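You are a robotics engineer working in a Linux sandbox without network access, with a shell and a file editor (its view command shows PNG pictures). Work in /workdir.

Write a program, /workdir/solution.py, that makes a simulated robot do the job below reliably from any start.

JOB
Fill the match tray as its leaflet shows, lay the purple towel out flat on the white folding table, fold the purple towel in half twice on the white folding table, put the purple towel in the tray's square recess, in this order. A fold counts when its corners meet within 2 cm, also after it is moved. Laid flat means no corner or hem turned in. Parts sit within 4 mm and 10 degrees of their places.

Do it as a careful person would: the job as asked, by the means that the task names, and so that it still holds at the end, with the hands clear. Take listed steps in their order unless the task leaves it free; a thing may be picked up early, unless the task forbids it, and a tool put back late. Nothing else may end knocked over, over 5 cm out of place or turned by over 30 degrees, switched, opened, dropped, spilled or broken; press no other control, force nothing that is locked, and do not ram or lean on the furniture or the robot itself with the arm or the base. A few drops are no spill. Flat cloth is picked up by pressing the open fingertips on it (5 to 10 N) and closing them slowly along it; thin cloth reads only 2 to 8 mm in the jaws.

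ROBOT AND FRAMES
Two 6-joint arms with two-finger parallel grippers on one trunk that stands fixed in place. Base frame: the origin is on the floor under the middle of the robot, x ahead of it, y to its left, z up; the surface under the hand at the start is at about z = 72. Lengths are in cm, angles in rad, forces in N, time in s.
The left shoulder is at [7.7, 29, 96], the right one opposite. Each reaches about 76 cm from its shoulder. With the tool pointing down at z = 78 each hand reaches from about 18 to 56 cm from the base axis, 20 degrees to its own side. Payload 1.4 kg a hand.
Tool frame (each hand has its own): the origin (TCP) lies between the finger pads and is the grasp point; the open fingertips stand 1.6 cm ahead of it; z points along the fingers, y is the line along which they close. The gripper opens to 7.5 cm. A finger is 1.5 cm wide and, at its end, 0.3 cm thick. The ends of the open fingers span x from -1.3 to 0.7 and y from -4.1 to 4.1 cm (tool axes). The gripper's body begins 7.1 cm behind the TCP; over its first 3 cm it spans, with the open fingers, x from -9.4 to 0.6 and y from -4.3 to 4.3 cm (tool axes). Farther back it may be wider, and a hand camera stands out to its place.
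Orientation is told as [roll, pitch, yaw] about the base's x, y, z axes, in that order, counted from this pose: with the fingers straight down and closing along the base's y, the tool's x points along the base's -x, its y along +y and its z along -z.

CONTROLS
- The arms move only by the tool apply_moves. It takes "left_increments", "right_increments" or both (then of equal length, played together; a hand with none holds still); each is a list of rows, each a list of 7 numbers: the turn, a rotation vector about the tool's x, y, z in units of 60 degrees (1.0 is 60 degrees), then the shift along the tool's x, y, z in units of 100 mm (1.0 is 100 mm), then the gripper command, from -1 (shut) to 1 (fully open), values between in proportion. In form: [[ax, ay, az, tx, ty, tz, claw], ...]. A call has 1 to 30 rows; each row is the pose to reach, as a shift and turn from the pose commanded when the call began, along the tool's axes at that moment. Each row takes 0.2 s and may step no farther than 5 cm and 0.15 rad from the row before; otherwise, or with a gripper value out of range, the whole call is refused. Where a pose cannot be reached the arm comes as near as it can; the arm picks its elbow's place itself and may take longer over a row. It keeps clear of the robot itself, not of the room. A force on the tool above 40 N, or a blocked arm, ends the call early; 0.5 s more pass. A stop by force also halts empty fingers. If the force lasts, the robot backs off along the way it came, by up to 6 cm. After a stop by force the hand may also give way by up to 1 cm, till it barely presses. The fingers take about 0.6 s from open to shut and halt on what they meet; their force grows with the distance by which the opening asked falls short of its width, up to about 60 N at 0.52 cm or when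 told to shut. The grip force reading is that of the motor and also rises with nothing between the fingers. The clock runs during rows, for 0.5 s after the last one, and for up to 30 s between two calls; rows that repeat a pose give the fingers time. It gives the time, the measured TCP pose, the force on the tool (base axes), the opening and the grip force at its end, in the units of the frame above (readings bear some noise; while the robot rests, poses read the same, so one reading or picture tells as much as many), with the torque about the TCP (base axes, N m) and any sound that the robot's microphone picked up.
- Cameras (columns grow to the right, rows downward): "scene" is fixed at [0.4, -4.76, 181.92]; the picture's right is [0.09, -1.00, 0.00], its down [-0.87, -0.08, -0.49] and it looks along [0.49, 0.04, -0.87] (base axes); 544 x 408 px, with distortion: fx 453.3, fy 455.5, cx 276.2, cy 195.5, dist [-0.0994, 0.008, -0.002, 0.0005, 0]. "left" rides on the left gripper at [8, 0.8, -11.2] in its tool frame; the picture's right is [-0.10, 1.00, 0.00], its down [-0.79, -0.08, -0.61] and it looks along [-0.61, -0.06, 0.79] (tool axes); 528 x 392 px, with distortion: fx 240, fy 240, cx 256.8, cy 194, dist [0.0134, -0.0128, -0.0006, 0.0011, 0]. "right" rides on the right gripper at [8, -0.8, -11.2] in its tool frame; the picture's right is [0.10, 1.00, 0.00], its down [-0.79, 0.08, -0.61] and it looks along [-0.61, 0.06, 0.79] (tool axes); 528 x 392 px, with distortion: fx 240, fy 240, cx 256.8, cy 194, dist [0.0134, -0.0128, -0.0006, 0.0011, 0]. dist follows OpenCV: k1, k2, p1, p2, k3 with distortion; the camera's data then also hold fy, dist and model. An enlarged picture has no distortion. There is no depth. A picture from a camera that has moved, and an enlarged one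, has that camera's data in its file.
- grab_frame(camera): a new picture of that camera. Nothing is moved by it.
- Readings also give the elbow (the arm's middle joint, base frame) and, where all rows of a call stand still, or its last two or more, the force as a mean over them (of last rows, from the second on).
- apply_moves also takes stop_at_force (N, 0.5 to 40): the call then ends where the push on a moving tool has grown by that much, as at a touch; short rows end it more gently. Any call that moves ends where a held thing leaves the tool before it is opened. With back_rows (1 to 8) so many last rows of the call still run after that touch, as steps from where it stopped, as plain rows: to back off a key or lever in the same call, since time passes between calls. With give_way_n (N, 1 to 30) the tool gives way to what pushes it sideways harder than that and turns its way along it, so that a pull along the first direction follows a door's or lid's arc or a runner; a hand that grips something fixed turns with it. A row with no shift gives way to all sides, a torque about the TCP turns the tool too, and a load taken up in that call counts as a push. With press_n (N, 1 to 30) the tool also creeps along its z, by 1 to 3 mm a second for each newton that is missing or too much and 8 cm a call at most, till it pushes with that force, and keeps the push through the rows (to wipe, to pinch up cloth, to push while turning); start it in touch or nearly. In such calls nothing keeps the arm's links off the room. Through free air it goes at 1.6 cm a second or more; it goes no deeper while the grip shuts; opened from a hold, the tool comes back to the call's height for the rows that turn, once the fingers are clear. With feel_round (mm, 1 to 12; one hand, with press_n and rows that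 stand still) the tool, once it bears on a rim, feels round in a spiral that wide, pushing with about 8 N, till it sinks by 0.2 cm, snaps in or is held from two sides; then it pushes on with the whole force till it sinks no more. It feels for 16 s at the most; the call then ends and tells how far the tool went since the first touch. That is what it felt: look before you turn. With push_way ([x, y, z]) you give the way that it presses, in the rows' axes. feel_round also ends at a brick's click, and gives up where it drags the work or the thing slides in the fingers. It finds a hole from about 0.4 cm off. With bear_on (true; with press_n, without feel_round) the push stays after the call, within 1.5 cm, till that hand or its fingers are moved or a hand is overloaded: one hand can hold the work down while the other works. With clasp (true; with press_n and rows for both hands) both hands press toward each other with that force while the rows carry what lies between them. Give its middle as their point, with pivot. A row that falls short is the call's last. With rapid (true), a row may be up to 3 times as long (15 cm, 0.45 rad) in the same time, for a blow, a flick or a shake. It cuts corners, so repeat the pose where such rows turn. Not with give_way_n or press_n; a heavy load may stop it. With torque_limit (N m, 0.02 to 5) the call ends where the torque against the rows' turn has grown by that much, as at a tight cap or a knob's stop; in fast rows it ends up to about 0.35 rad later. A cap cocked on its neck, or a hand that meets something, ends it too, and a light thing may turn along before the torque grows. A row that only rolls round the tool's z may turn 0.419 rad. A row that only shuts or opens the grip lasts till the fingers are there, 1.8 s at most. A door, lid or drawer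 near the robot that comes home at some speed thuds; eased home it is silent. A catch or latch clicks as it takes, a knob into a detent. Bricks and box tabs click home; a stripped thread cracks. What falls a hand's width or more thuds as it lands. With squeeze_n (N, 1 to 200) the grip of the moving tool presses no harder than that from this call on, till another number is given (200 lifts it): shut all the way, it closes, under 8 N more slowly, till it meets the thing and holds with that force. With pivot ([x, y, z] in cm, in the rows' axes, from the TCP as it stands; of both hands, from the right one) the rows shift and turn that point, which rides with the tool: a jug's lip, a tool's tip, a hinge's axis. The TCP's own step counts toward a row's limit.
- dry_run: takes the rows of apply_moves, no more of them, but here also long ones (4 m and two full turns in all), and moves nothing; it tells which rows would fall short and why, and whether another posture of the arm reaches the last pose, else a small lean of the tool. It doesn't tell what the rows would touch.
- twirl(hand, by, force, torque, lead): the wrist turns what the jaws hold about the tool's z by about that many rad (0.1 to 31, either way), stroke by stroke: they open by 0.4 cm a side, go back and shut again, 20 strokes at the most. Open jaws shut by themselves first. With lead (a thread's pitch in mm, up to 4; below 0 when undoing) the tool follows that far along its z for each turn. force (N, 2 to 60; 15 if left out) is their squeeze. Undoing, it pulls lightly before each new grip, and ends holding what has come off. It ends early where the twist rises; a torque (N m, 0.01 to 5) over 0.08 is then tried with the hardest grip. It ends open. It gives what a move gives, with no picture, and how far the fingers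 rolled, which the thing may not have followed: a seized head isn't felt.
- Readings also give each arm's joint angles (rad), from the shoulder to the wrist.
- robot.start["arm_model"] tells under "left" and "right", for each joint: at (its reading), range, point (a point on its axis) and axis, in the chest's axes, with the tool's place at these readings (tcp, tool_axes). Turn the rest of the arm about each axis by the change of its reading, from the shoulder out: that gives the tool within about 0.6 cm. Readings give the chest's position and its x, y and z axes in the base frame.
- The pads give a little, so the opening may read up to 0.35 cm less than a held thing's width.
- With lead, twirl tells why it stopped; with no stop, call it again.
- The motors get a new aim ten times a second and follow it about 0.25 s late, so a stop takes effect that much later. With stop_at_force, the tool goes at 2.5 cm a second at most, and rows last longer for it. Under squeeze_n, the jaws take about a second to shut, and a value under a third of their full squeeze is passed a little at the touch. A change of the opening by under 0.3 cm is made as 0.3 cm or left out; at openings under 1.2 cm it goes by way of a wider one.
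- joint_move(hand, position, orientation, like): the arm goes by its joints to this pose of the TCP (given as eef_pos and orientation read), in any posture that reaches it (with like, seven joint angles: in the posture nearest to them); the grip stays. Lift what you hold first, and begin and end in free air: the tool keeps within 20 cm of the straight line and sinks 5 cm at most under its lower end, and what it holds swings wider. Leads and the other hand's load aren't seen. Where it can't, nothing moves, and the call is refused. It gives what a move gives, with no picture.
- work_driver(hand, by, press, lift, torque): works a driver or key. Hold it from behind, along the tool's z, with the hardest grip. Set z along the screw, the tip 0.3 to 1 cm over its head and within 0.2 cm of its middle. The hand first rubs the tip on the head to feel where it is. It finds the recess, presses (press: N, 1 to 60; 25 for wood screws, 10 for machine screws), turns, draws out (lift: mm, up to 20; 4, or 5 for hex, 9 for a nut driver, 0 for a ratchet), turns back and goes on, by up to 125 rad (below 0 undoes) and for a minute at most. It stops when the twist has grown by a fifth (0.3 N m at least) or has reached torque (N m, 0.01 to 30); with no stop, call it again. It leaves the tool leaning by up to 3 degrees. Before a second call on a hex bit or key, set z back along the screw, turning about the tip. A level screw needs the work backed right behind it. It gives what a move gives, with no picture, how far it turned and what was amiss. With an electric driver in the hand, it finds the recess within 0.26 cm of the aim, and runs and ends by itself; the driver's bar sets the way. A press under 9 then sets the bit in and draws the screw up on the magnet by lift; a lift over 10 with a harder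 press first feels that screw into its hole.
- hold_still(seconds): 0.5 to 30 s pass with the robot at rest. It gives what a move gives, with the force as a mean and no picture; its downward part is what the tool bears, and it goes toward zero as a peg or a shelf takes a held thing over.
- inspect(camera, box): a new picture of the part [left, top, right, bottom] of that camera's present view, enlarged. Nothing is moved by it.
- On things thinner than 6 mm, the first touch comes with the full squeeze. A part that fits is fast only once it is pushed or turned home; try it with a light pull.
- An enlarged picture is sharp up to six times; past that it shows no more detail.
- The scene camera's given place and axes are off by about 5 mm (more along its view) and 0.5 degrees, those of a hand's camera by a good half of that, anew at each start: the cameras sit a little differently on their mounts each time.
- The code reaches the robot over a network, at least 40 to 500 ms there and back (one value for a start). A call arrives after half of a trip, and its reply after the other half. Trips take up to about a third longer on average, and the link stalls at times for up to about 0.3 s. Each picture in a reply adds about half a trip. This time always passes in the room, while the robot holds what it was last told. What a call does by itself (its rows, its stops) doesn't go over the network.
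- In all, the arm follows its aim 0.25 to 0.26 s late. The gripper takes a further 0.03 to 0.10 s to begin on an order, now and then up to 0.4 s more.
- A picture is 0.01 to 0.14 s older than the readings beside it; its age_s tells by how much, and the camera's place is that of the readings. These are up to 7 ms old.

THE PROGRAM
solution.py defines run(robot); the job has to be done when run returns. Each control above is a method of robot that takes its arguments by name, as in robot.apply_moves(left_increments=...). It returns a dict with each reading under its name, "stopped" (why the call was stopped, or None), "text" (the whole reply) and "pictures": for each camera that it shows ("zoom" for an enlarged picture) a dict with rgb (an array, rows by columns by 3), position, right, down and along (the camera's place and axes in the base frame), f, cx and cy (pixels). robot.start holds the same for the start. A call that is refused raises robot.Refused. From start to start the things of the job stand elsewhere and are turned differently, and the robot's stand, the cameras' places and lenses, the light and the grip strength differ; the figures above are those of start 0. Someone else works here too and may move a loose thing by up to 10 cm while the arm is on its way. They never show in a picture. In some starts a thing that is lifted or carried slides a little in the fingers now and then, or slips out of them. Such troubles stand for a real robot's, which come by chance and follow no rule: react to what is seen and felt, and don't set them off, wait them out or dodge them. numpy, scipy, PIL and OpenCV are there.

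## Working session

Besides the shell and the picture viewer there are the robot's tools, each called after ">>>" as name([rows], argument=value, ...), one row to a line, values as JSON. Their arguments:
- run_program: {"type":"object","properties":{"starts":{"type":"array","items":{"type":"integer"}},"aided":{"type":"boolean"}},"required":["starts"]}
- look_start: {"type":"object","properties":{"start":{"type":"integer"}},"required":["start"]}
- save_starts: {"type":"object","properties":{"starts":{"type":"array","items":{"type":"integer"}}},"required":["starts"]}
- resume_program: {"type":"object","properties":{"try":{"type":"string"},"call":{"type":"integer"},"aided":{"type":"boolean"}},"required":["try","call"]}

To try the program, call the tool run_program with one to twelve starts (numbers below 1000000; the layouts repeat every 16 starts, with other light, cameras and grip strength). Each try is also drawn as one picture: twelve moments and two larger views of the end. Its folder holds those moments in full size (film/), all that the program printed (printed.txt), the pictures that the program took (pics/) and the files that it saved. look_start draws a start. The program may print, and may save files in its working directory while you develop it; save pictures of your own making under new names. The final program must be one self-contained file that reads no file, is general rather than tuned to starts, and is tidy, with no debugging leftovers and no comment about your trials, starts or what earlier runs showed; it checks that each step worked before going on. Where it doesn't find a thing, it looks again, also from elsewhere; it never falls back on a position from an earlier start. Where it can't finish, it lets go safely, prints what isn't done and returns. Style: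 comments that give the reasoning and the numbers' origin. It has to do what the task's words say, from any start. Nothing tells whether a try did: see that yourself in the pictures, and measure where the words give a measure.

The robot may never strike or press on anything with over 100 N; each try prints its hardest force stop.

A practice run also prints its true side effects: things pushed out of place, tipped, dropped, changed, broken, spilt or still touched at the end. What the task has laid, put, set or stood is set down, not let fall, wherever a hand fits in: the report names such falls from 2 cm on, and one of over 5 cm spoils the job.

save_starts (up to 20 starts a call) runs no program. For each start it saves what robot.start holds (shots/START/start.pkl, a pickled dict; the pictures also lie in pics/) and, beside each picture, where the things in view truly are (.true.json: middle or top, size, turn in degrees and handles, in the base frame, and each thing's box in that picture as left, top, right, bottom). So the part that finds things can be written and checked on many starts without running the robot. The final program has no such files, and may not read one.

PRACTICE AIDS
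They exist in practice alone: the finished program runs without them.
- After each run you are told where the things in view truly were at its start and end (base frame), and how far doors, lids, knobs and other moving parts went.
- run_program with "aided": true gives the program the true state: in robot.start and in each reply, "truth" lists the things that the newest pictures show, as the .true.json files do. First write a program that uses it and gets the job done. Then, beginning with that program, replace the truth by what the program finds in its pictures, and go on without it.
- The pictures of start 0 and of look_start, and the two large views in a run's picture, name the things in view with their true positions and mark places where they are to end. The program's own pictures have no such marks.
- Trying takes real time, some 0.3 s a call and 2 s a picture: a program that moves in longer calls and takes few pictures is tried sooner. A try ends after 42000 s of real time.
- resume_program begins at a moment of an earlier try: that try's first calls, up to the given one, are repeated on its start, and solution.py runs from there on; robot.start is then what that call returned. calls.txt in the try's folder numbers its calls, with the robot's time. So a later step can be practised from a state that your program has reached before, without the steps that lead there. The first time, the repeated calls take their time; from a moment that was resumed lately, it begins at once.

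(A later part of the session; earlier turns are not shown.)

```bash
cd /workdir && cat src/10_base.py src/20_rig.py
```

```text
"""Fill the match tray, lay the towel flat, fold it twice and put it in the tray's recess.

Lengths are in cm and angles in rad, in the base frame. The program first calibrates both arms and all three
cameras on the empty tray. After that it finds every thing afresh before it touches it, and looks at the result
of every step.
"""
import copy
import itertools
import math

import cv2
import numpy as np
from scipy.optimize import least_squares
from scipy.spatial.transform import Rotation

TABLE = 72.0                        # height of the table top, as the task gives it
UP = np.array([0.0, 0.0, 1.0])
DOWN = np.diag([-1.0, 1.0, -1.0])   # the tool's axes with the fingers straight down
SIDES = ('left', 'right')
DEG = math.pi / 180


class Trouble(Exception):
    """A step did not work out; the text says which."""


# ---------------------------------------------------------------------------------------------------- geometry

def norm(v):
    return float(np.linalg.norm(v))


def unit(v):
    return np.asarray(v, float) / max(norm(v), 1e-9)


def wrap(angle, period=2 * math.pi):
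    return (angle + period / 2) % period - period / 2


def rot(vector):
    return cv2.Rodrigues(np.array(vector, float))[0]


def rotvec(matrix):
    return Rotation.from_matrix(matrix).as_rotvec()


def at(point, z):
    """The point moved to the height z."""
    return np.array([point[0], point[1], z], float)


def heading(v):
    return math.atan2(v[1], v[0])


def toward(angle):
    return np.array([math.cos(angle), math.sin(angle), 0.0])


def attitude(yaw, tilt=0.0):
    """Tool axes with the jaws level, the fingers leaning by tilt from straight down toward the heading yaw."""
    return rot([0, 0, yaw]) @ rot([0, -tilt, 0]) @ DOWN


# -------------------------------------------------------------------------------------------------- kinematics
# The lengths and ranges are those of robot.start["arm_model"], put into closed form: turret, shoulder, elbow,
# wrist pitch, wrist swing and roll. The TCP lies HAND_OFFSET beside the roll axis.

SHOULDER = {'left': np.array([6.0, 30.0, 96.0]), 'right': np.array([6.0, -30.0, 96.0])}
TURRET, UPPER, FORE, FORE_BEND, WRIST, HAND, HAND_OFFSET = 2.0, 26.4, 25.23, 0.2403, 7.4, 16.63, 4.4
LIMITS = np.array([[-2.5, 2.5], [-1.535, 2.059], [0.035, 3.054], [-1.535, 1.535], [-1.535, 1.535], [-2.059, 2.059]])


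def solve(side, p, R):
    """The joint angles for a tool pose, and how far the arm is stretched (1 is straight)."""
    x, z = R[:, 0], R[:, 2]
    w = p - HAND_OFFSET * x - HAND * z - SHOULDER[side]
    turret = math.atan2(w[1], w[0])
    c, s = math.cos(turret), math.sin(turret)
    pitch = math.atan2(z[0] * c + z[1] * s, z[2]) % (2 * math.pi)
    swing = math.asin(max(-1.0, min(1.0, z[1] * c - z[0] * s)))
    r = w[0] * c + w[1] * s - TURRET - WRIST * math.sin(pitch)
    h = w[2] - WRIST * math.cos(pitch)
    d = math.hypot(r, h)
    bend = math.acos(max(-1.0, min(1.0, (d * d - UPPER ** 2 - FORE ** 2) / (2 * UPPER * FORE))))
    shoulder = math.atan2(r, h) - math.atan2(FORE * math.sin(bend), UPPER + FORE * math.cos(bend))
    elbow = bend + FORE_BEND
    axis = np.array([c * math.cos(pitch), s * math.cos(pitch), -math.sin(pitch)])
    roll = math.atan2(-(axis @ R[:, 1]), axis @ x)
    return np.array([turret, shoulder, elbow, wrap(pitch - shoulder - elbow), swing, roll]), d / (UPPER + FORE)


def skeleton(side, q):
    """Shoulder, elbow, wrist, the root of the hand and the TCP as points, and the tool's axes."""
    out = toward(q[0])
    points = [SHOULDER[side] + TURRET * out]
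    for length, angle in (UPPER, q[1]), (FORE, q[1] + q[2] - FORE_BEND), (WRIST, q[1] + q[2] + q[3]):
        points.append(points[-1] + length * (out * math.sin(angle) + UP * math.cos(angle)))
    R = rot([0, 0, q[0]]) @ rot([0, q[1] + q[2] + q[3], 0]) @ rot([-q[4], 0, 0]) @ rot([0, 0, q[5]])
    return np.array(points + [points[-1] + HAND * R[:, 2] + HAND_OFFSET * R[:, 0]]), R


def forward(side, q):
    points, R = skeleton(side, q)
    return points[-1], R


def ease(t):
    return 0.3 * t + 0.7 * t * t * (3 - 2 * t)


def glide(start, end, step=3.0, rows=1):
    """Rows (place, axes, opening) along the straight line between two such poses, eased at both ends.

    step is the mean travel in a row of 0.2 s; the ease makes the fastest row 1.35 times as long.
    """
    turn = rotvec(start[1].T @ end[1])
    n = max(rows, math.ceil(norm(end[0] - start[0]) / step), math.ceil(norm(turn) / min(0.095, step / 15)))
    return [(start[0] + t * (end[0] - start[0]), start[1] @ rot(t * turn), start[2] + t * (end[2] - start[2]))
            for t in ease(np.arange(1, n + 1) / n)]


# ---------------------------------------------------------------------------------------------------- pictures

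def table_white(rgb):
    """The colour of the white table in a picture, which is the largest bright grey thing in it."""
    pixels = rgb.reshape(-1, 3).astype(np.float32)
    low, high = pixels.min(1), pixels.max(1)
    return np.median(pixels[(low >= np.percentile(low, 80)) & (high - low < 0.3 * high)], 0)


def sample(image, pixels, outside=0.0):
    """The image's values at pixel positions of any shape."""
    flat = np.asarray(pixels, np.float32).reshape(-1, 2)
    count = len(flat)
    grid = np.resize(flat, (count // 1000 + 1, 1000, 2))    # remap takes no more than 32767 columns
    values = cv2.remap(image, grid[..., 0], grid[..., 1], cv2.INTER_LINEAR, borderValue=(outside,) * 3)
    return values.reshape((-1,) + image.shape[2:])[:count].reshape(np.shape(pixels)[:-1] + image.shape[2:])


def ramp(values, low, high):
    return np.clip((values - low) / (high - low), 0, 1)


class View:
    """A picture, scaled so that the table is white (1, 1, 1), with the place c and the axes R of its camera."""

    def __init__(self, picture, white):
        self.rgb = picture['rgb'].astype(np.float32) / white
        self.size = np.array(self.rgb.shape[1::-1])
        self.c = np.array(picture['position'], float)
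        u, _, v = np.linalg.svd(np.array([picture['right'], picture['down'], picture['along']], float).T)
        self.R = u @ v
        self.f = float(picture['f'])
        self.K = np.array([[self.f, 0, picture['cx']], [0, picture.get('fy', self.f), picture['cy']], [0, 0, 1.0]])
        self.dist = np.array(picture.get('dist', np.zeros(5)), float)
        self.smooth = cv2.GaussianBlur(self.rgb, (0, 0), 0.7)
        self.hsv = cv2.cvtColor(self.smooth, cv2.COLOR_RGB2HSV)
        self.hidden = np.zeros(self.rgb.shape[:2], np.uint8)    # where the robot itself is in the way

    def moved(self, change):
        """The same picture, its camera turned by change[:3] and shifted by change[3:]."""
        other = copy.copy(self)
        other.R, other.c = rot(change[:3]) @ self.R, self.c + change[3:6]
        return other

    def project(self, points):
        q = (np.asarray(points, float) - self.c) @ self.R
        depth = np.maximum(q[..., 2], 0.5)
        x, y = q[..., 0] / depth, q[..., 1] / depth
        if self.dist.any():
            k1, k2, p1, p2, k3 = self.dist
            r2 = np.minimum(x * x + y * y, 2.2)     # outside the picture the lens polynomial folds back
            g = 1 + r2 * (k1 + r2 * (k2 + r2 * k3))
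            x, y = x * g + 2 * p1 * x * y + p2 * (r2 + 2 * x * x), y * g + p1 * (r2 + 2 * y * y) + 2 * p2 * x * y
        return np.stack([self.K[0, 0] * x + self.K[0, 2], self.K[1, 1] * y + self.K[1, 2]], -1)

    def rays(self, pixels):
        pixels = np.asarray(pixels, float)
        flat = cv2.undistortPoints(pixels.reshape(-1, 1, 2).copy(), self.K, self.dist)[:, 0]
        rays = np.c_[flat, np.ones(len(flat))] @ self.R.T
        return (rays / np.linalg.norm(rays, axis=1, keepdims=True)).reshape(pixels.shape[:-1] + (3,))

    def on_plane(self, pixels, z):
        rays = self.rays(pixels)
        return self.c + rays * ((z - self.c[2]) / np.minimum(rays[..., 2], -1e-3))[..., None]

    def shows(self, pixels, margin=3):
        return ((pixels >= margin) & (pixels <= self.size - 1 - margin)).all(-1)

    def scale(self, point):
        """Pixels per cm at a point."""
        return self.f / max((np.asarray(point) - self.c) @ self.R[:, 2], 1.0)

    def tint(self, hue, spread, saturation, value=0.15):
        """0 to 1 for each pixel: its hue is within spread of hue (degrees), and it is that vivid and bright."""
        h, s, v = cv2.split(self.hsv)
        return (ramp(abs(wrap(h - hue, 360)), spread + 2, spread - 2) * ramp(s, saturation - 0.06, saturation + 0.06)
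                * ramp(v, value - 0.04, value + 0.04)).astype(np.float32)


class Chart:
    """A square grid on a level plane, to look at pictures from straight above. Rows go along x, columns along y."""

    def __init__(self, low, high, cell):
        self.low, self.cell = np.array(low[:2], float), cell
        axes = [np.arange(low[i], high[i], cell) for i in (0, 1)]
        self.xy = np.stack(np.meshgrid(*axes, indexing='ij'), -1)

    def draw(self, view, image, z, outside=0.0):
        return sample(image, view.project(np.dstack([self.xy, np.full(self.xy.shape[:2], z)])), outside)

    def pixels(self, points):
        return ((np.asarray(points)[..., :2] - self.low) / self.cell)[..., ::-1]

    def places(self, pixels):
        return np.asarray(pixels, float)[..., ::-1] * self.cell + self.low


# ------------------------------------------------------------------------------------------------------ the rig

OPEN = 7.5
# Friction holds a joint until its command leads the reading by this much, going down and going up
# (measured with small steps of each joint; the values are kept up to date as the arm moves).
DEAD_BAND = np.array([[-4.5, -16.0, -9.0, -9.0, -9.0, -6.0], [4.5, 11.5, 7.0, 8.0, 9.0, 6.0]]) / 1000
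STIFFNESS = np.array([60.0, 61.0, 60.0, 19.0, 19.0, 19.0])     # N m per rad of lead, from pressing on the table
# The outline of an open finger in the tool's axes, measured on enlarged side views of the gripper:
# z, the least and the greatest x, and the thickness there.
FINGER = np.array([[1.6, -0.45, 0.65, 0.3], [-1.0, -2.9, 0.7, 0.8], [-3.0, -4.8, 0.75, 1.5], [-4.2, -6.3, 0.8, 1.9],
                   [-5.3, -9.5, 0.8, 2.2], [-6.3, -9.5, 0.8, 2.3]])
TIP = FINGER[0, 0]


def finger_corners(opening, sign):
    return np.array([[x, sign * (opening / 2 + y), z] for z, x0, x1, thick in FINGER for x in (x0, x1)
                     for y in (0, thick)])


class Arm:
    """One arm. Its poses are true ones: the readings plus the joint offsets found by calibration."""

    def __init__(self, side, start):
        self.side = side
        self.offset = np.zeros(6)
        self.band = DEAD_BAND.copy()
        self.opening = OPEN
        self.take(start)
        self.picture = start['pictures'][side]
        self.white = table_white(self.picture['rgb'])
        view = View(self.picture, self.white)
        p, R = self.command = forward(side, self.read)
        self.eye, self.eye_axes = (view.c - p) @ R, R.T @ view.R
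        self.command_known = False

    def take(self, reply):
        """Keeps a reply's readings. The tool's pose has more digits than the joint angles, so they come from it."""
        R = Rotation.from_euler('xyz', reply[self.side + '_orientation']).as_matrix() @ DOWN
        self.read = solve(self.side, np.array(reply[self.side + '_eef_pos'], float), R)[0]
        self.gap = float(reply[self.side + '_finger_gap'])
        self.force = np.array(reply.get(self.side + '_mean force', reply[self.side + '_ft_force']), float)

    @property
    def q(self):
        return self.read + self.offset

    @property
    def pose(self):
        return (*forward(self.side, self.q), self.opening)

    def slack(self, p, R):
        """How far (rad) a pose is from the nearest joint limit or from the straight arm; below 0 it is out of reach."""
        q, stretch = solve(self.side, p, R)
        q -= self.offset
        return min((q - LIMITS[:, 0]).min(), (LIMITS[:, 1] - q).min(), (0.995 - stretch) * 8)

    def eased(self, p, R):
        """The axes R, with the fingers leaning outward as much more as the wrist's range and the arm's length need."""
        for _ in range(25):
            q, stretch = solve(self.side, p, R)
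            excess = max((q[3] - self.offset[3] - LIMITS[3, 1] + 0.03) / 3, (stretch - 0.993) * 2)
            if excess < 3e-4:
                break
            R = rot(min(excess, 0.1) * toward(q[0] - math.pi / 2)) @ R
        return R

    def pushing(self, p, R, force):
        """The pose to ask for so that the tool, stopped at (p, R), pushes with this force. The joints are springs."""
        q = solve(self.side, p, R)[0]
        levers = np.array([forward(self.side, q + 1e-4 * joint)[0] - forward(self.side, q)[0] for joint in np.eye(6)]) / 1e-2
        return forward(self.side, q + levers @ force / STIFFNESS)

    def path(self, *stops, step=3.0, rows=1):
        """Rows from the present pose through the stops, each (place, axes) or (place, axes, opening)."""
        result = [self.pose]
        for stop in stops:
            result += glide(result[-1], (np.asarray(stop[0], float), *stop[1:], result[-1][2])[:3], step, rows)
        return result[1:]

    def swing(self, p, R, opening=None, start=None):
        """Rows to a pose with all joints turning evenly, for long ways through free air."""
        start = start or self.pose
        q0, q1 = (solve(self.side, place, self.eased(place, axes))[0] for place, axes in (start[:2], (p, R)))
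        coarse = [forward(self.side, q0 + t * (q1 - q0)) for t in np.linspace(0, 1, 7)]
        n = math.ceil(sum(max(norm(b[0] - a[0]) / 3.4, norm(rotvec(a[1].T @ b[1])) / 0.1)
                          for a, b in zip(coarse, coarse[1:]))) + 1
        poses = [forward(self.side, q0 + ease(t) * (q1 - q0)) for t in np.arange(1, n + 1) / n]
        floor = min(start[0][2], p[2])
        return [(at(place, max(place[2], floor)), axes, start[2] if opening is None else opening) for place, axes in poses]

    def commands(self, rows):
        """The poses to command for these rows: each joint leads by its dead band in the way that it turns."""
        low, high = self.band
        lead = np.clip(solve(self.side, *self.command)[0] - self.read, low, high)
        before, result = self.q, []
        for p, R, opening in rows:
            q = solve(self.side, p, self.eased(p, R))[0]
            lead = np.clip(lead + (q - before) / 0.003 * (high - low), low, high)
            result.append((*forward(self.side, np.clip(q - self.offset + lead, *(0.995 * LIMITS.T))), opening))
            before = q
        return result

    def learn(self, before):
        """After a free move, what a joint still lags behind its command is the edge of its dead band."""
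        lead = solve(self.side, *self.command)[0] - self.read
        for j, moved in enumerate(self.read - before):
            edge = int(moved > 0)
            if 0.003 < abs(moved) < 0.12 and abs(lead[j] - self.band[edge, j]) < 0.008:
                self.band[edge, j] += 0.35 * (lead[j] - self.band[edge, j])

    def camera(self, p, R, view=None):
        """A view (by default a blank one) with its camera where it is when the tool has this pose."""
        view = copy.copy(view or View(self.picture, self.white))
        view.c, view.R = p + R @ self.eye, R @ self.eye_axes
        return view

    def finger_mask(self, view, grow=0.15):
        """Where the fingers and the gripper's body cover a picture of this hand, with a margin of grow cm."""
        mask = np.zeros(view.rgb.shape[:2], np.uint8)
        local = self.camera(np.zeros(3), np.eye(3), view)
        body = np.array(list(itertools.product((-9.5, 0.9), (-6.5, 6.5), (-6.0, -9.0))))
        pieces = [finger_corners(self.gap, sign)[i:i + 8] for sign in (-1, 1) for i in range(0, 20, 4)]
        for corners in pieces + [body]:
            cv2.fillConvexPoly(mask, cv2.convexHull(np.round(local.project(corners)).astype(np.int32)), 1)
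        size = 2 * round(grow * local.scale(np.zeros(3))) + 1
        return cv2.dilate(mask, np.ones((size, size), np.uint8))


class Rig:
    """The robot: two arms and three cameras."""

    def __init__(self, robot):
        self.robot = robot
        self.arms = {side: Arm(side, robot.start) for side in SIDES}
        picture = robot.start['pictures']['scene']
        self.white = table_white(picture['rgb'])
        self.scene = View(picture, self.white)

    def take(self, reply):
        for arm in self.arms.values():
            arm.take(reply)
        return reply

    def move(self, paths, touching=False, **options):
        """Plays the rows of one or both arms, {arm: rows}. Returns why it stopped early, or None."""
        count = max(len(rows) for rows in paths.values())
        tracks = {arm: [(*arm.command, arm.opening)] + arm.commands(rows + rows[-1:] * (count - len(rows)))
                  for arm, rows in paths.items()}
        i = 1
        while i < len(next(iter(tracks.values()))):
            # The lead can make a row longer than the 5 cm and 0.15 rad allowed; such rows are halved.
            if any(norm(t[i][0] - t[i - 1][0]) > 4.9 or norm(rotvec(t[i][1].T @ t[i - 1][1])) > 0.135
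                   for t in tracks.values()):
                for track in tracks.values():
                    track.insert(i, halfway(track[i - 1], track[i]))
            else:
                i += 1
        before = {arm: arm.read for arm in paths}
        done = 1
        while done < i:
            # A call ends after 30 rows, or at 1.4 rad from its start, where turn vectors begin to overstate a step.
            end = done + 1
            while end < min(i, done + 30) and all(norm(rotvec(t[done - 1][1].T @ t[end][1])) < 1.4
                                                  for t in tracks.values()):
                end += 1
            stopped = self.play({arm: track[done:end] for arm, track in tracks.items()}, touching, options)
            if stopped:
                return stopped
            done = end
        if not touching:
            for arm in paths:
                arm.learn(before[arm])
        return None

    def play(self, tracks, touching, options):
        for arm, track in tracks.items():
            p0, R0 = arm.command
            options = {**options, arm.side + '_increments': [
                [*map(float, rotvec(R0.T @ R) / (60 * DEG)), *map(float, (p - p0) @ R0 / 10),
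                 float(np.clip(2 * opening / OPEN - 1, -1, 1))] for p, R, opening in track]}
        stopped = self.take(self.robot.apply_moves(**options))['stopped']
        for arm, track in tracks.items():
            arm.command, arm.opening = track[-1][:2], track[-1][2]
            if not touching and abs(solve(arm.side, *arm.command)[0] - arm.read).max() > 0.08:
                stopped = stopped or 'fell short'
        for arm in tracks:
            if stopped:
                # The robot has changed the commanded pose by itself; it lies near the reading.
                arm.command, arm.command_known = forward(arm.side, arm.read + arm.band.mean(0)), False
        return stopped

    def renew(self, arm):
        """Makes the commanded pose known exactly, by commanding the present one outright. For free air only."""
        if not arm.command_known:
            p, R = forward(arm.side, arm.read)
            angles = Rotation.from_matrix(R @ DOWN).as_euler('xyz')
            try:
                self.take(self.robot.joint_move(hand=arm.side, position=p.tolist(), orientation=angles.tolist()))
            except self.robot.Refused:
                return
            arm.command, arm.command_known = (p, R), True

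    def settle(self, arm, p, R, within=0.15, tries=2):
        """Trims the last millimetres that friction has left."""
        for _ in range(tries):
            now = arm.pose
            if norm(now[0] - p) < within and norm(rotvec(now[1].T @ R)) < 0.02:
                break
            self.move({arm: arm.path((p, R), step=0.6, rows=2)})

    def look(self, arm=None, around=None, margin=0.0):
        """A new picture of a hand's camera, or of the scene camera; enlarged around some points if they are given."""
        name = arm.side if arm else 'scene'
        whole = arm.camera(*arm.pose[:2]) if arm else self.scene
        box = None
        if around is not None:
            pixels = np.clip(whole.project(np.reshape(around, (-1, 3))), 0, whole.size)
            grow = margin * whole.scale(np.reshape(around, (-1, 3)).mean(0))
            # Enlarging adds detail up to six times; the box gets the picture's own shape and stays inside it.
            half = max(((np.ptp(pixels, axis=0) / 2 + grow) / whole.size).max(), 0.5 / 6) * whole.size
            if half[0] < 0.42 * whole.size[0]:
                middle = np.clip((pixels.min(0) + pixels.max(0)) / 2, half, whole.size - half)
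                box = [int(round(value)) for value in (*(middle - half), *(middle + half))]
        if box:
            picture = self.robot.inspect(camera=name, box=box)['pictures']['zoom']
        else:
            picture = self.robot.grab_frame(camera=name)['pictures'][name]
        view = View(picture, arm.white if arm else self.white)
        view.c, view.R = whole.c, whole.R
        view.hidden = arm.finger_mask(view) if arm else self.arms_mask(view)
        return view

    def arms_mask(self, view, postures=None):
        """Where the arms cover a scene picture, drawn as thick lines that hold links, motors and hand cameras."""
        mask = np.zeros(view.rgb.shape[:2], np.uint8)
        for side, q in (postures or {side: arm.q for side, arm in self.arms.items()}).items():
            points, R = skeleton(side, q)
            tcp = points[-1]
            links = [(points[0] - 10 * UP, points[0], 4.5), (points[0], points[1], 5.0), (points[1], points[2], 6.0),
                     (points[2], points[3], 6.0), (points[3], tcp + R @ [-4.4, 0, -8], 4.0),
                     (tcp + R @ [-4.4, 0, -5], tcp + R @ [-4.4, 0, -8], 7.0), (tcp + R @ [0, 4, 1], tcp + R @ [0, -4, 1], 1.5),
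                     (tcp + R @ [-4.4, 0, -12.5], tcp + R @ [8.8, 0, -12.1], 2.0)]
            for a, b, radius in links:
                ends = [tuple(int(k) for k in np.clip(view.project(e), -9000, 9000)) for e in (a, b)]
                cv2.line(mask, *ends, 1, int(min(2 * radius * max(view.scale(a), view.scale(b)), 2000)) + 1)
        return mask

    def park(self, *arms, clear=None):
        """Swings arms out to their own sides; given points, to where they hide the least of the ground between them."""
        paths = {}
        for arm in arms:
            yaws = np.array([70, 40, 5] if clear is not None else [70]) * DEG * (1 if arm.side == 'left' else -1)
            poses = [(at(SHOULDER[arm.side] + 26 * toward(yaw), 97.0), attitude(yaw, 10 * DEG)) for yaw in yaws]
            if clear is not None:
                ground = np.zeros(self.scene.rgb.shape[:2], np.uint8)
                cv2.fillConvexPoly(ground, cv2.convexHull(self.scene.project(clear).astype(np.int32)), 1)
                poses.sort(key=lambda pose: round(
                    20 * (ground & self.arms_mask(self.scene, {arm.side: solve(arm.side, *pose)[0]})).sum()
                    / max(ground.sum(), 1)))
            if norm(poses[0][0] - arm.pose[0]) > 2:
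                paths[arm] = self.over(arm, *poses[0])
        if paths:
            self.move(paths)

    def over(self, arm, p, R, opening=None, height=85.0):
        """Rows that rise to a height above everything on the table, swing across and come straight down to a pose."""
        def aloft(place, axes):
            stops = [place + max(0.0, height - place[2]) * way_up(axes)]
            if stops[0][0] < 32 and stops[0][2] < 92:
                stops.append(np.array([32, *stops[0][1:]]))     # the hand turns only where it can't meet the shelf
            return stops

        start, p = arm.pose, np.asarray(p, float)
        if norm((p - start[0])[:2]) < 3 and norm(rotvec(R.T @ start[1])) < 0.2:
            return arm.path((p, R, start[2] if opening is None else opening))
        rows = arm.path(*[(stop, start[1]) for stop in aloft(*start[:2]) if norm(stop - start[0]) > 1])
        *down, top = [p] + [stop for stop in aloft(p, R) if norm(stop - p) > 0.5]
        rows += arm.swing(top, R, opening, rows[-1] if rows else None)
        for stop in reversed(down):
            rows += glide(rows[-1], (stop, R, rows[-1][2]), 2.5, 2)
        return rows

    def go(self, arm, p, R, opening=None, height=85.0):
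        """Takes one arm to a pose by way of free air, after parking the other one."""
        self.park(*(other for other in self.arms.values() if other is not arm))
        self.renew(arm)
        return self.move({arm: self.over(arm, p, R, opening, height)})

    def grip(self, openings, rows=1, **options):
        """Moves only the fingers, {arm: opening}."""
        return self.play({arm: [(*arm.command, opening)] * rows for arm, opening in openings.items()}, True, options)


def way_up(R):
    """The step for each cm of rise: straight up, but out from under the shelf if the fingers lean toward the robot."""
    return np.array([max(0.0, R[0, 2] / R[2, 2]), 0.0, 1.0])


def halfway(a, b):
    return (a[0] + b[0]) / 2, a[1] @ rot(rotvec(a[1].T @ b[1]) / 2), b[2]
```

```bash
cd /workdir && cat src/30_tray.py
```

```text
# -------------------------------------------------------------------------------------------------- edge fitting

def search_edges(view, outline, reach, contrast):
    """Looks for a model's edges in a picture, up to reach (cm) across each of them.

    outline holds points, their tangents and the directions that lead out of the thing. contrast(inner, outer, deep)
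    rates a step between two colours, given the pixels a little farther inside as well. Returns which points were
    found, their pixels and the edges' normals in the picture.
    """
    points, tangents, outward = outline
    pixels = view.project(points)
    normals = (view.project(points + 0.02 * tangents) - pixels)[:, ::-1] * [1, -1]
    normals *= np.sign(((view.project(points + 0.02 * outward) - pixels) * normals).sum(1, keepdims=True))
    normals /= np.maximum(np.linalg.norm(normals, axis=1, keepdims=True), 1e-9)
    span = max(reach * view.scale(points.mean(0)), 2.5)
    steps = np.linspace(-span, span, 2 * min(int(span * 3), 40) + 1)
    line = pixels[:, None] + normals[:, None] * steps[None, :, None]
    half = normals[:, None] * max(0.8, span / 30)
    strength = contrast(sample(view.smooth, line - half), sample(view.smooth, line + half), line - 3 * half)
    strength *= view.shows(line) & (sample(view.hidden, line) == 0)
    best = np.clip(strength.argmax(1), 1, len(steps) - 2)
    a, b, c = (strength[np.arange(len(points)), best + k] for k in (-1, 0, 1))
    found = (b > 0.04) & (b >= np.maximum(a, c)) & (np.minimum(a, c) > 0) & (sample(view.hidden, pixels) == 0)
    shift = steps[best] + (steps[1] - steps[0]) * (c - a) / (2 * np.maximum(2 * b - a - c, 1e-6))
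    return found, pixels + normals * shift[:, None], normals


def fit_edges(model, guess, spread, reaches, contrast):
    """Fits model(x) -> (view, outline) to the picture's edges; spread tells how far x may be from its guess.

    Returns x, and the share of the outline's points in sight that lie on an edge.
    """
    x = guess = np.array(guess, float)
    for reach in reaches:
        view, outline = model(x)
        found, pixels, normals = search_edges(view, outline, reach, contrast)
        scale = view.scale(outline[0].mean(0))
        grain = max(0.5, 0.015 * scale)     # how well one edge point is known, in pixels

        def misfit(x):
            view, outline = model(x)
            return np.r_[((view.project(outline[0]) - pixels) * normals).sum(1)[found] / grain, (x - guess) / spread]

        def loss(z):
            # Edge points that are far off are outliers and lose their weight; the guess keeps its pull.
            k = np.r_[np.full(found.sum(), max(1.0, reach * scale / 6 / grain) ** 2), np.full(len(x), 1e6)]
            return np.array([k * np.log1p(z / k), 1 / (1 + z / k), np.zeros(len(z))])

        result = least_squares(misfit, x, loss=loss, x_scale=spread, max_nfev=12)
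        x = result.x
    view, outline = model(x)
    pixels = view.project(outline[0])
    in_sight = (view.shows(pixels) & (sample(view.hidden, pixels) == 0)).sum()
    return x, (abs(result.fun[:-len(x)]) < 2.5).sum() / max(in_sight, min(0.3 * len(pixels), 36))


def ring(centre, radius, count):
    """The outline of a level circle."""
    outward = np.array([toward(2 * math.pi * (i + 0.5) / count) for i in range(count)])
    return np.array([centre + radius * outward, np.cross(UP, outward), outward])


def oblong(centre, half, step, yaw=0.0):
    """The outline of a level rectangle, without its very corners."""
    sides = []
    for i in range(4):
        out, along = toward(yaw + i * math.pi / 2), toward(yaw + (i + 1) * math.pi / 2)
        length = half[1 - i % 2]
        shares = np.linspace(-1, 1, max(4, round(2 * length / step))) * (length - min(0.4, 0.25 * length))
        sides += [[centre + half[i % 2] * out + share * along, along, out] for share in shares]
    return np.array(sides).transpose(1, 0, 2)


# ----------------------------------------------------------------------------------------------------- the tray
# In the tray's own axes u runs along it toward the pockets and v to the left. The measures were taken from enlarged
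# pictures. Each hole is (u, v, radius or half width, square or not), named after what the leaflet puts in it.

TRAY_HALF, TRAY_TOP, TRAY_FLOOR = (16.8, 10.6), TABLE + 1.8, TABLE + 0.4
RECESS_U, RECESS_HALF = -6.5, (9.5, 9.8)
HOLES = {'white ball': (6.8, 7.0, 2.2, False), 'red ball': (6.8, 0.0, 2.2, False),
         'yellow ball': (6.8, -7.0, 2.2, False), 'blue chalk': (13.8, 8.5, 1.3, True),
         'green chalk': (13.8, 4.1, 1.3, True), 'timer': (13.8, -0.2, 1.3, False), 'pick': (13.8, -4.1, 0.9, False),
         'shaper': (13.8, -8.3, 1.5, False)}


def tray_outline():
    """All edges of the tray's top in its own axes, and which of them are the outer ones."""
    inner = [oblong(at((RECESS_U, 0), TRAY_TOP), RECESS_HALF, 0.7)]
    for u, v, size, square in HOLES.values():
        centre = at((u, v), TRAY_TOP)
        inner.append(oblong(centre, (size, size), 0.4) if square else ring(centre, size, 24))
    inner = np.concatenate(inner, 1) * np.array([1, 1, -1])[:, None, None]
    edges = np.concatenate([inner, oblong(at((0, 0), TRAY_TOP), TRAY_HALF, 0.7)], 1)
    return edges, np.arange(edges.shape[1]) >= inner.shape[1]


def woodiness(view):
    return view.tint(24, 13, 0.33, 0.16)


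class Tray:
    EDGES, OUTER = tray_outline()

    def __init__(self, x, y, yaw):
        self.centre, self.yaw, self.axes = np.array([x, y, 0.0]), yaw, rot([0, 0, yaw])

    def point(self, u, v, z=TRAY_TOP):
        return self.centre + self.axes @ [u, v, z]

    def local(self, points):
        return (np.asarray(points) - self.centre) @ self.axes

    def corners(self):
        return np.array([self.point(i * TRAY_HALF[0], j * TRAY_HALF[1]) for i in (-1, 1) for j in (-1, 1)])

    @staticmethod
    def spot(view, near=None):
        """The tray's rough pose, by laying its pattern of wood and felt over the picture at every turn; or None."""
        cell = 0.5
        chart = Chart(near.centre - 38, near.centre + 38, cell) if near else Chart((-10, -90), (110, 90), cell)
        seen = 1 - view.hidden.astype(np.float32)
        layers = [chart.draw(view, seen * layer, TRAY_TOP) for layer in (
            woodiness(view), view.tint(131, 24, 0.2, 0.1), ramp(view.hsv[..., 2], 0.5, 0.6) * (view.hsv[..., 1] < 0.15))]
        grid = Chart((-22, -22), (22.01, 22.01), cell).xy

        def match(yaw):
            u, v = np.moveaxis(grid @ rot([0, 0, yaw])[:2, :2], -1, 0)
            outside = np.maximum(abs(u) - TRAY_HALF[0], abs(v) - TRAY_HALF[1])
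            felt = (abs(u - RECESS_U) < RECESS_HALF[0]) & (abs(v) < RECESS_HALF[1])
            for hole in HOLES.values():
                felt |= np.hypot(u - hole[0], v - hole[1]) < hole[2]
            body, rim = outside < 0, (outside > 0) & (outside < 2)
            wood = body & ~felt
            patterns = wood - 0.5 * felt - 0.5 * rim, 1.0 * felt - wood - 0.5 * rim, 0.3 * rim - body
            brown, green, white = (cv2.filter2D(layer, -1, np.float32(pattern) * cell ** 2, borderType=cv2.BORDER_CONSTANT)
                                   for layer, pattern in zip(layers, patterns))
            # Green alone may be a shirt, so it counts only as far as there is wood with it.
            _, best, _, pixel = cv2.minMaxLoc(brown + np.minimum(green, 3 * brown) + white)
            return best, *chart.places(pixel), yaw

        best = max(map(match, near.yaw + np.arange(-5, 6) * 8 * DEG if near else np.arange(45) * 8 * DEG))
        best = max(map(match, best[3] + np.arange(-3, 4) * 1.5 * DEG))
        return Tray(*best[1:]) if best[0] > 150 else None      # the whole tray has 712 cm2

    def fit(self, view, turn, shift, reaches):
        """The view with its camera moved so that the tray, where it is taken to be, meets its edges in the picture.

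        turn and shift tell how far the camera may be off. Also returns how much of the outline fits.
        """
        edges = self.EDGES @ self.axes.T
        edges[0] += self.centre
        # Where the tray's outer wall shows, its top edge is wood against wood.
        used = ~(self.OUTER & (((view.c - edges[0]) * edges[2]).sum(1) > -1))
        edges, outer, wood = edges[:, used], self.OUTER[used, None], view.tint(18, 26, 0.13, 0.1)    # glare pales it

        def contrast(inner, beyond, deep):
            # Wood is redder than felt and shadow, and far less blue than the table.
            return np.where(outer, (beyond - inner)[..., 2], (inner - beyond)[..., 0]) * (sample(wood, deep) > 0.5)

        change, quality = fit_edges(lambda x: (view.moved(x), edges), np.zeros(6), np.repeat([turn, shift], 3),
                                    reaches, contrast)
        return view.moved(change), quality

    def as_seen(self, view, fitted):
        """Where the tray is if the camera is at view's place, given the view fitted to this tray."""
        turn = view.R @ fitted.R.T
        middle = view.c + turn @ (self.point(0, 0) - fitted.c)
        return Tray(middle[0], middle[1], heading(turn @ self.axes[:, 0]))


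# -------------------------------------------------------------------------------------------------- calibration

APEX = np.array([0.68, 0.13, 1.53])     # the point of a fingertip that stands out in its hand's picture (y past the pad)
WIDE = (1.3, 0.9, 0.5, 0.3, 0.15)       # search reaches (cm) after a rough guess


def vantage(arm, target, yaw, tilt, distance, off_axis=17 * DEG):
    """The tool pose that shows a point from that far away; by default where the fingers leave the picture free."""
    R = attitude(yaw, tilt)
    return target - R @ (distance * np.array([-math.sin(off_axis), 0, math.cos(off_axis)]) + arm.eye), R


def bare_table(view):
    """A chart of the table, and on it how far (cm) each place is from anything that is not plain, white table."""
    chart = Chart((10, -70), (75, 80), 0.5)
    bare = (view.hsv[..., 2] > 0.55) & (view.hsv[..., 1] < 0.2) & (view.hidden == 0)
    bare = np.pad(chart.draw(view, bare.astype(np.float32), TABLE) > 0.6, 1).astype(np.uint8)
    return chart, cv2.distanceTransform(bare, cv2.DIST_L2, 5)[1:-1, 1:-1] * chart.cell


def fingertips(rig, arm):
    """Where the two open fingertips are in their hand's picture; None unless both stand against something plain."""
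    p, R, _ = arm.pose
    apexes = [APEX * [1, sign, 1] + [0, sign * arm.gap / 2, 0] for sign in (-1, 1)]
    view = arm.camera(np.zeros(3), np.eye(3), rig.look(arm, [p + R @ apex for apex in apexes], 1.6))
    value, pixels = view.hsv[..., 2], []
    grid = np.stack(np.meshgrid(*map(np.arange, view.size)), -1)
    for apex in apexes:
        expected, scale = view.project(apex), view.scale(apex)
        ahead = unit(view.project(apex + [0.05, 0, 0.1]) - expected)
        near = np.linalg.norm(grid - expected, axis=-1) < 1.4 * scale
        dark, bright = np.percentile(value[near], [4, 60])
        finger = (near & (value < (dark + bright) / 2)).astype(np.uint8)
        contours = cv2.findContours(finger, cv2.RETR_EXTERNAL, cv2.CHAIN_APPROX_NONE)[0]
        if bright - dark < 0.2 or not contours:
            return None
        contour = max(contours, key=cv2.contourArea)[:, 0].astype(float)
        reach = contour @ ahead
        tip = contour[reach > reach.max() - 0.06 * scale].mean(0)
        tip += ahead * (reach.max() + 0.5 - tip @ ahead)
        # A true tip is a wedge of about 100 degrees with nothing else dark around it.
        around = np.linalg.norm(grid - tip, axis=-1) < 0.5 * scale
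        if norm(tip - expected) > 1.1 * scale or not 0.23 < finger[around].mean() < 0.34:
            return None
        pixels.append(tip)
    # A shift of the camera moves both tips alike.
    apart = np.diff(pixels - view.project(apexes), axis=0)[0] / view.scale(apexes[0])
    return (view, np.array(apexes), np.array(pixels)) if abs(apart[0]) < 0.55 and abs(apart[1]) < 0.2 else None


def measure_fingertips(rig, arm, chart, room):
    """Holds the open fingers over the barest stretches of table until their tips have been measured."""
    options = []
    for turn, reach, tilt in itertools.product(range(-70, 71, 10), range(34, 66, 4), (0, 20)):
        target = at(SHOULDER[arm.side] + reach * toward(turn * DEG), TABLE)
        p, R = vantage(arm, target, turn * DEG, tilt * DEG, 29 + tilt / 2, 30 * DEG)
        if arm.slack(p, R) > 0.1 and p[0] > 27:
            behind = [target + k * (8 + tilt / 8) * R[:, 1] for k in (-1, 1)]
            options.append((min(sample(room, chart.pixels(behind)).min(), 8) - 0.02 * reach, p, R))
    options.sort(key=lambda option: -option[0])
    for _, p, R in options[:12:3]:
        rig.go(arm, p, R, OPEN)
        tips = fingertips(rig, arm)
        if tips:
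            return tips
    return None


def tray_postures(rig, arm, tray):
    """Safe tool poses that show the tray, near ones first, and as unlike each other as may be."""
    target = tray.point(2, 0)
    radial = heading(target - SHOULDER[arm.side])
    poses = []
    for distance in 29, 36, 44, 52, 60:
        for turn, tilt in itertools.product((0, -25, 25, -55, 55), (0, 12, 24, 36, 45)):
            p, R = vantage(arm, target, radial + turn * DEG, tilt * DEG, distance)
            if (85 < p[2] < 99 and arm.slack(p, R) > 0.12 and (p + R @ arm.eye)[2] > 93 and p[0] > 24
                    and tray.local(p)[0] < 12):
                poses.append((p, R))
        if len(poses) >= 10:
            break
    postures = np.array([solve(arm.side, *pose)[0] * [2, 2, 2, 1, 1, 0.6] for pose in poses])
    order = [0] if poses else []
    while len(order) < min(len(poses), 7):
        order.append(int(np.linalg.norm(postures[:, None] - postures[order], axis=-1).min(1).argmax()))
    return [poses[i] for i in order]


def calibrate(rig):
    """Finds the joints' offsets, the three cameras' true places and the tray, all from pictures of the tray.

    The readings are off by up to 6 degrees, but nearly all of that is one constant for each joint.
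    """
    left, right = rig.arms.values()
    tray = Tray.spot(rig.look())
    rig.park(left, right, clear=tray and tray.corners())
    overview = rig.look()
    tray = (Tray.spot(overview) or tray or search_with_hand(rig, right, Tray.spot)
            or search_with_hand(rig, left, Tray.spot))
    if tray is None:
        raise Trouble('the tray was not found')
    scene = rig.look(None, tray.corners(), 4.0)
    fitted, scene_quality = tray.fit(scene, 0.01, 0.7, WIDE)
    if scene_quality > 0.4:
        tray = tray.as_seen(scene, fitted)
    tips, sights = {}, []
    for arm in left, right:
        tips[arm] = measure_fingertips(rig, arm, *bare_table(overview))
        count = 0
        for p, R in tray_postures(rig, arm, tray):
            rig.go(arm, p, R)
            view = rig.look(arm, tray.corners(), 4.0)
            rough = Tray.spot(view, tray)
            if rough:
                fitted, quality = rough.fit(view, 0.08, 2.0, WIDE)
                if quality > 0.5:
                    sights.append((arm, arm.read, rough.local(fitted.c), rough.axes.T @ fitted.R))
                    count += 1
            if count == 3:
                break
        if count < 2:
            raise Trouble(f'the {arm.side} camera could not measure the tray')
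    tray = adjust(rig, tray, sights, tips)
    fitted, quality = tray.fit(scene, 0.01, 0.7, WIDE)
    if quality > 0.4:
        rig.scene.c, rig.scene.R = fitted.c, fitted.R
    return tray


def adjust(rig, tray, sights, tips):
    """Solves for the tray's pose and, for each arm, six joint offsets and its camera's shift and turn on the hand."""
    arms = list(rig.arms.values())
    first = np.array([*tray.centre[:2], tray.yaw] + [0.0] * 24)
    spread = np.array([0.9, 0.9, 0.009] + 2 * ([0.03] * 6 + [0.3] * 3 + [0.005] * 3))    # as the task describes them

    def unpack(x):
        return Tray(*x[:3]), {arm: (own[:6], arm.eye + own[6:9], rot(own[9:]) @ arm.eye_axes)
                              for arm, own in zip(arms, x[3:].reshape(2, 12))}

    def misfit(x):
        tray, own = unpack(x)
        errors = [(x - first) / spread]
        for arm, read, place, axes in sights:
            offset, eye, eye_axes = own[arm]
            p, R = forward(arm.side, read + offset)
            seen = tray.axes @ axes @ eye_axes.T
            # The play in the joints leaves about 1.2 mm and 0.25 degrees unexplained.
            errors += [(tray.point(*place) - seen @ eye - p) / 0.12, rotvec(seen @ R.T) / 0.0045]
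        for arm in arms:
            if tips[arm]:
                view, apexes, pixels = copy.copy(tips[arm][0]), *tips[arm][1:]
                view.c, view.R = own[arm][1:]
                errors.append((view.project(apexes) - pixels).ravel() / view.scale(apexes[0]) / 0.015)
        return np.concatenate(errors)

    tray, own = unpack(least_squares(misfit, first, x_scale=spread, loss='soft_l1', f_scale=2.0).x)
    for arm in arms:
        arm.offset, arm.eye, arm.eye_axes = own[arm]
    return tray


def search_with_hand(rig, arm, find):
    """Sweeps a hand's camera over the table until find(view) gives something."""
    result = None
    for turn in 0, 35, 70:
        yaw = (turn - 10) * DEG * (-1 if arm.side == 'left' else 1)
        rig.go(arm, at(SHOULDER[arm.side] + 38 * toward(yaw), 97.0), attitude(yaw, 15 * DEG))
        result = find(rig.look(arm))
        if result:
            break
    return result
```

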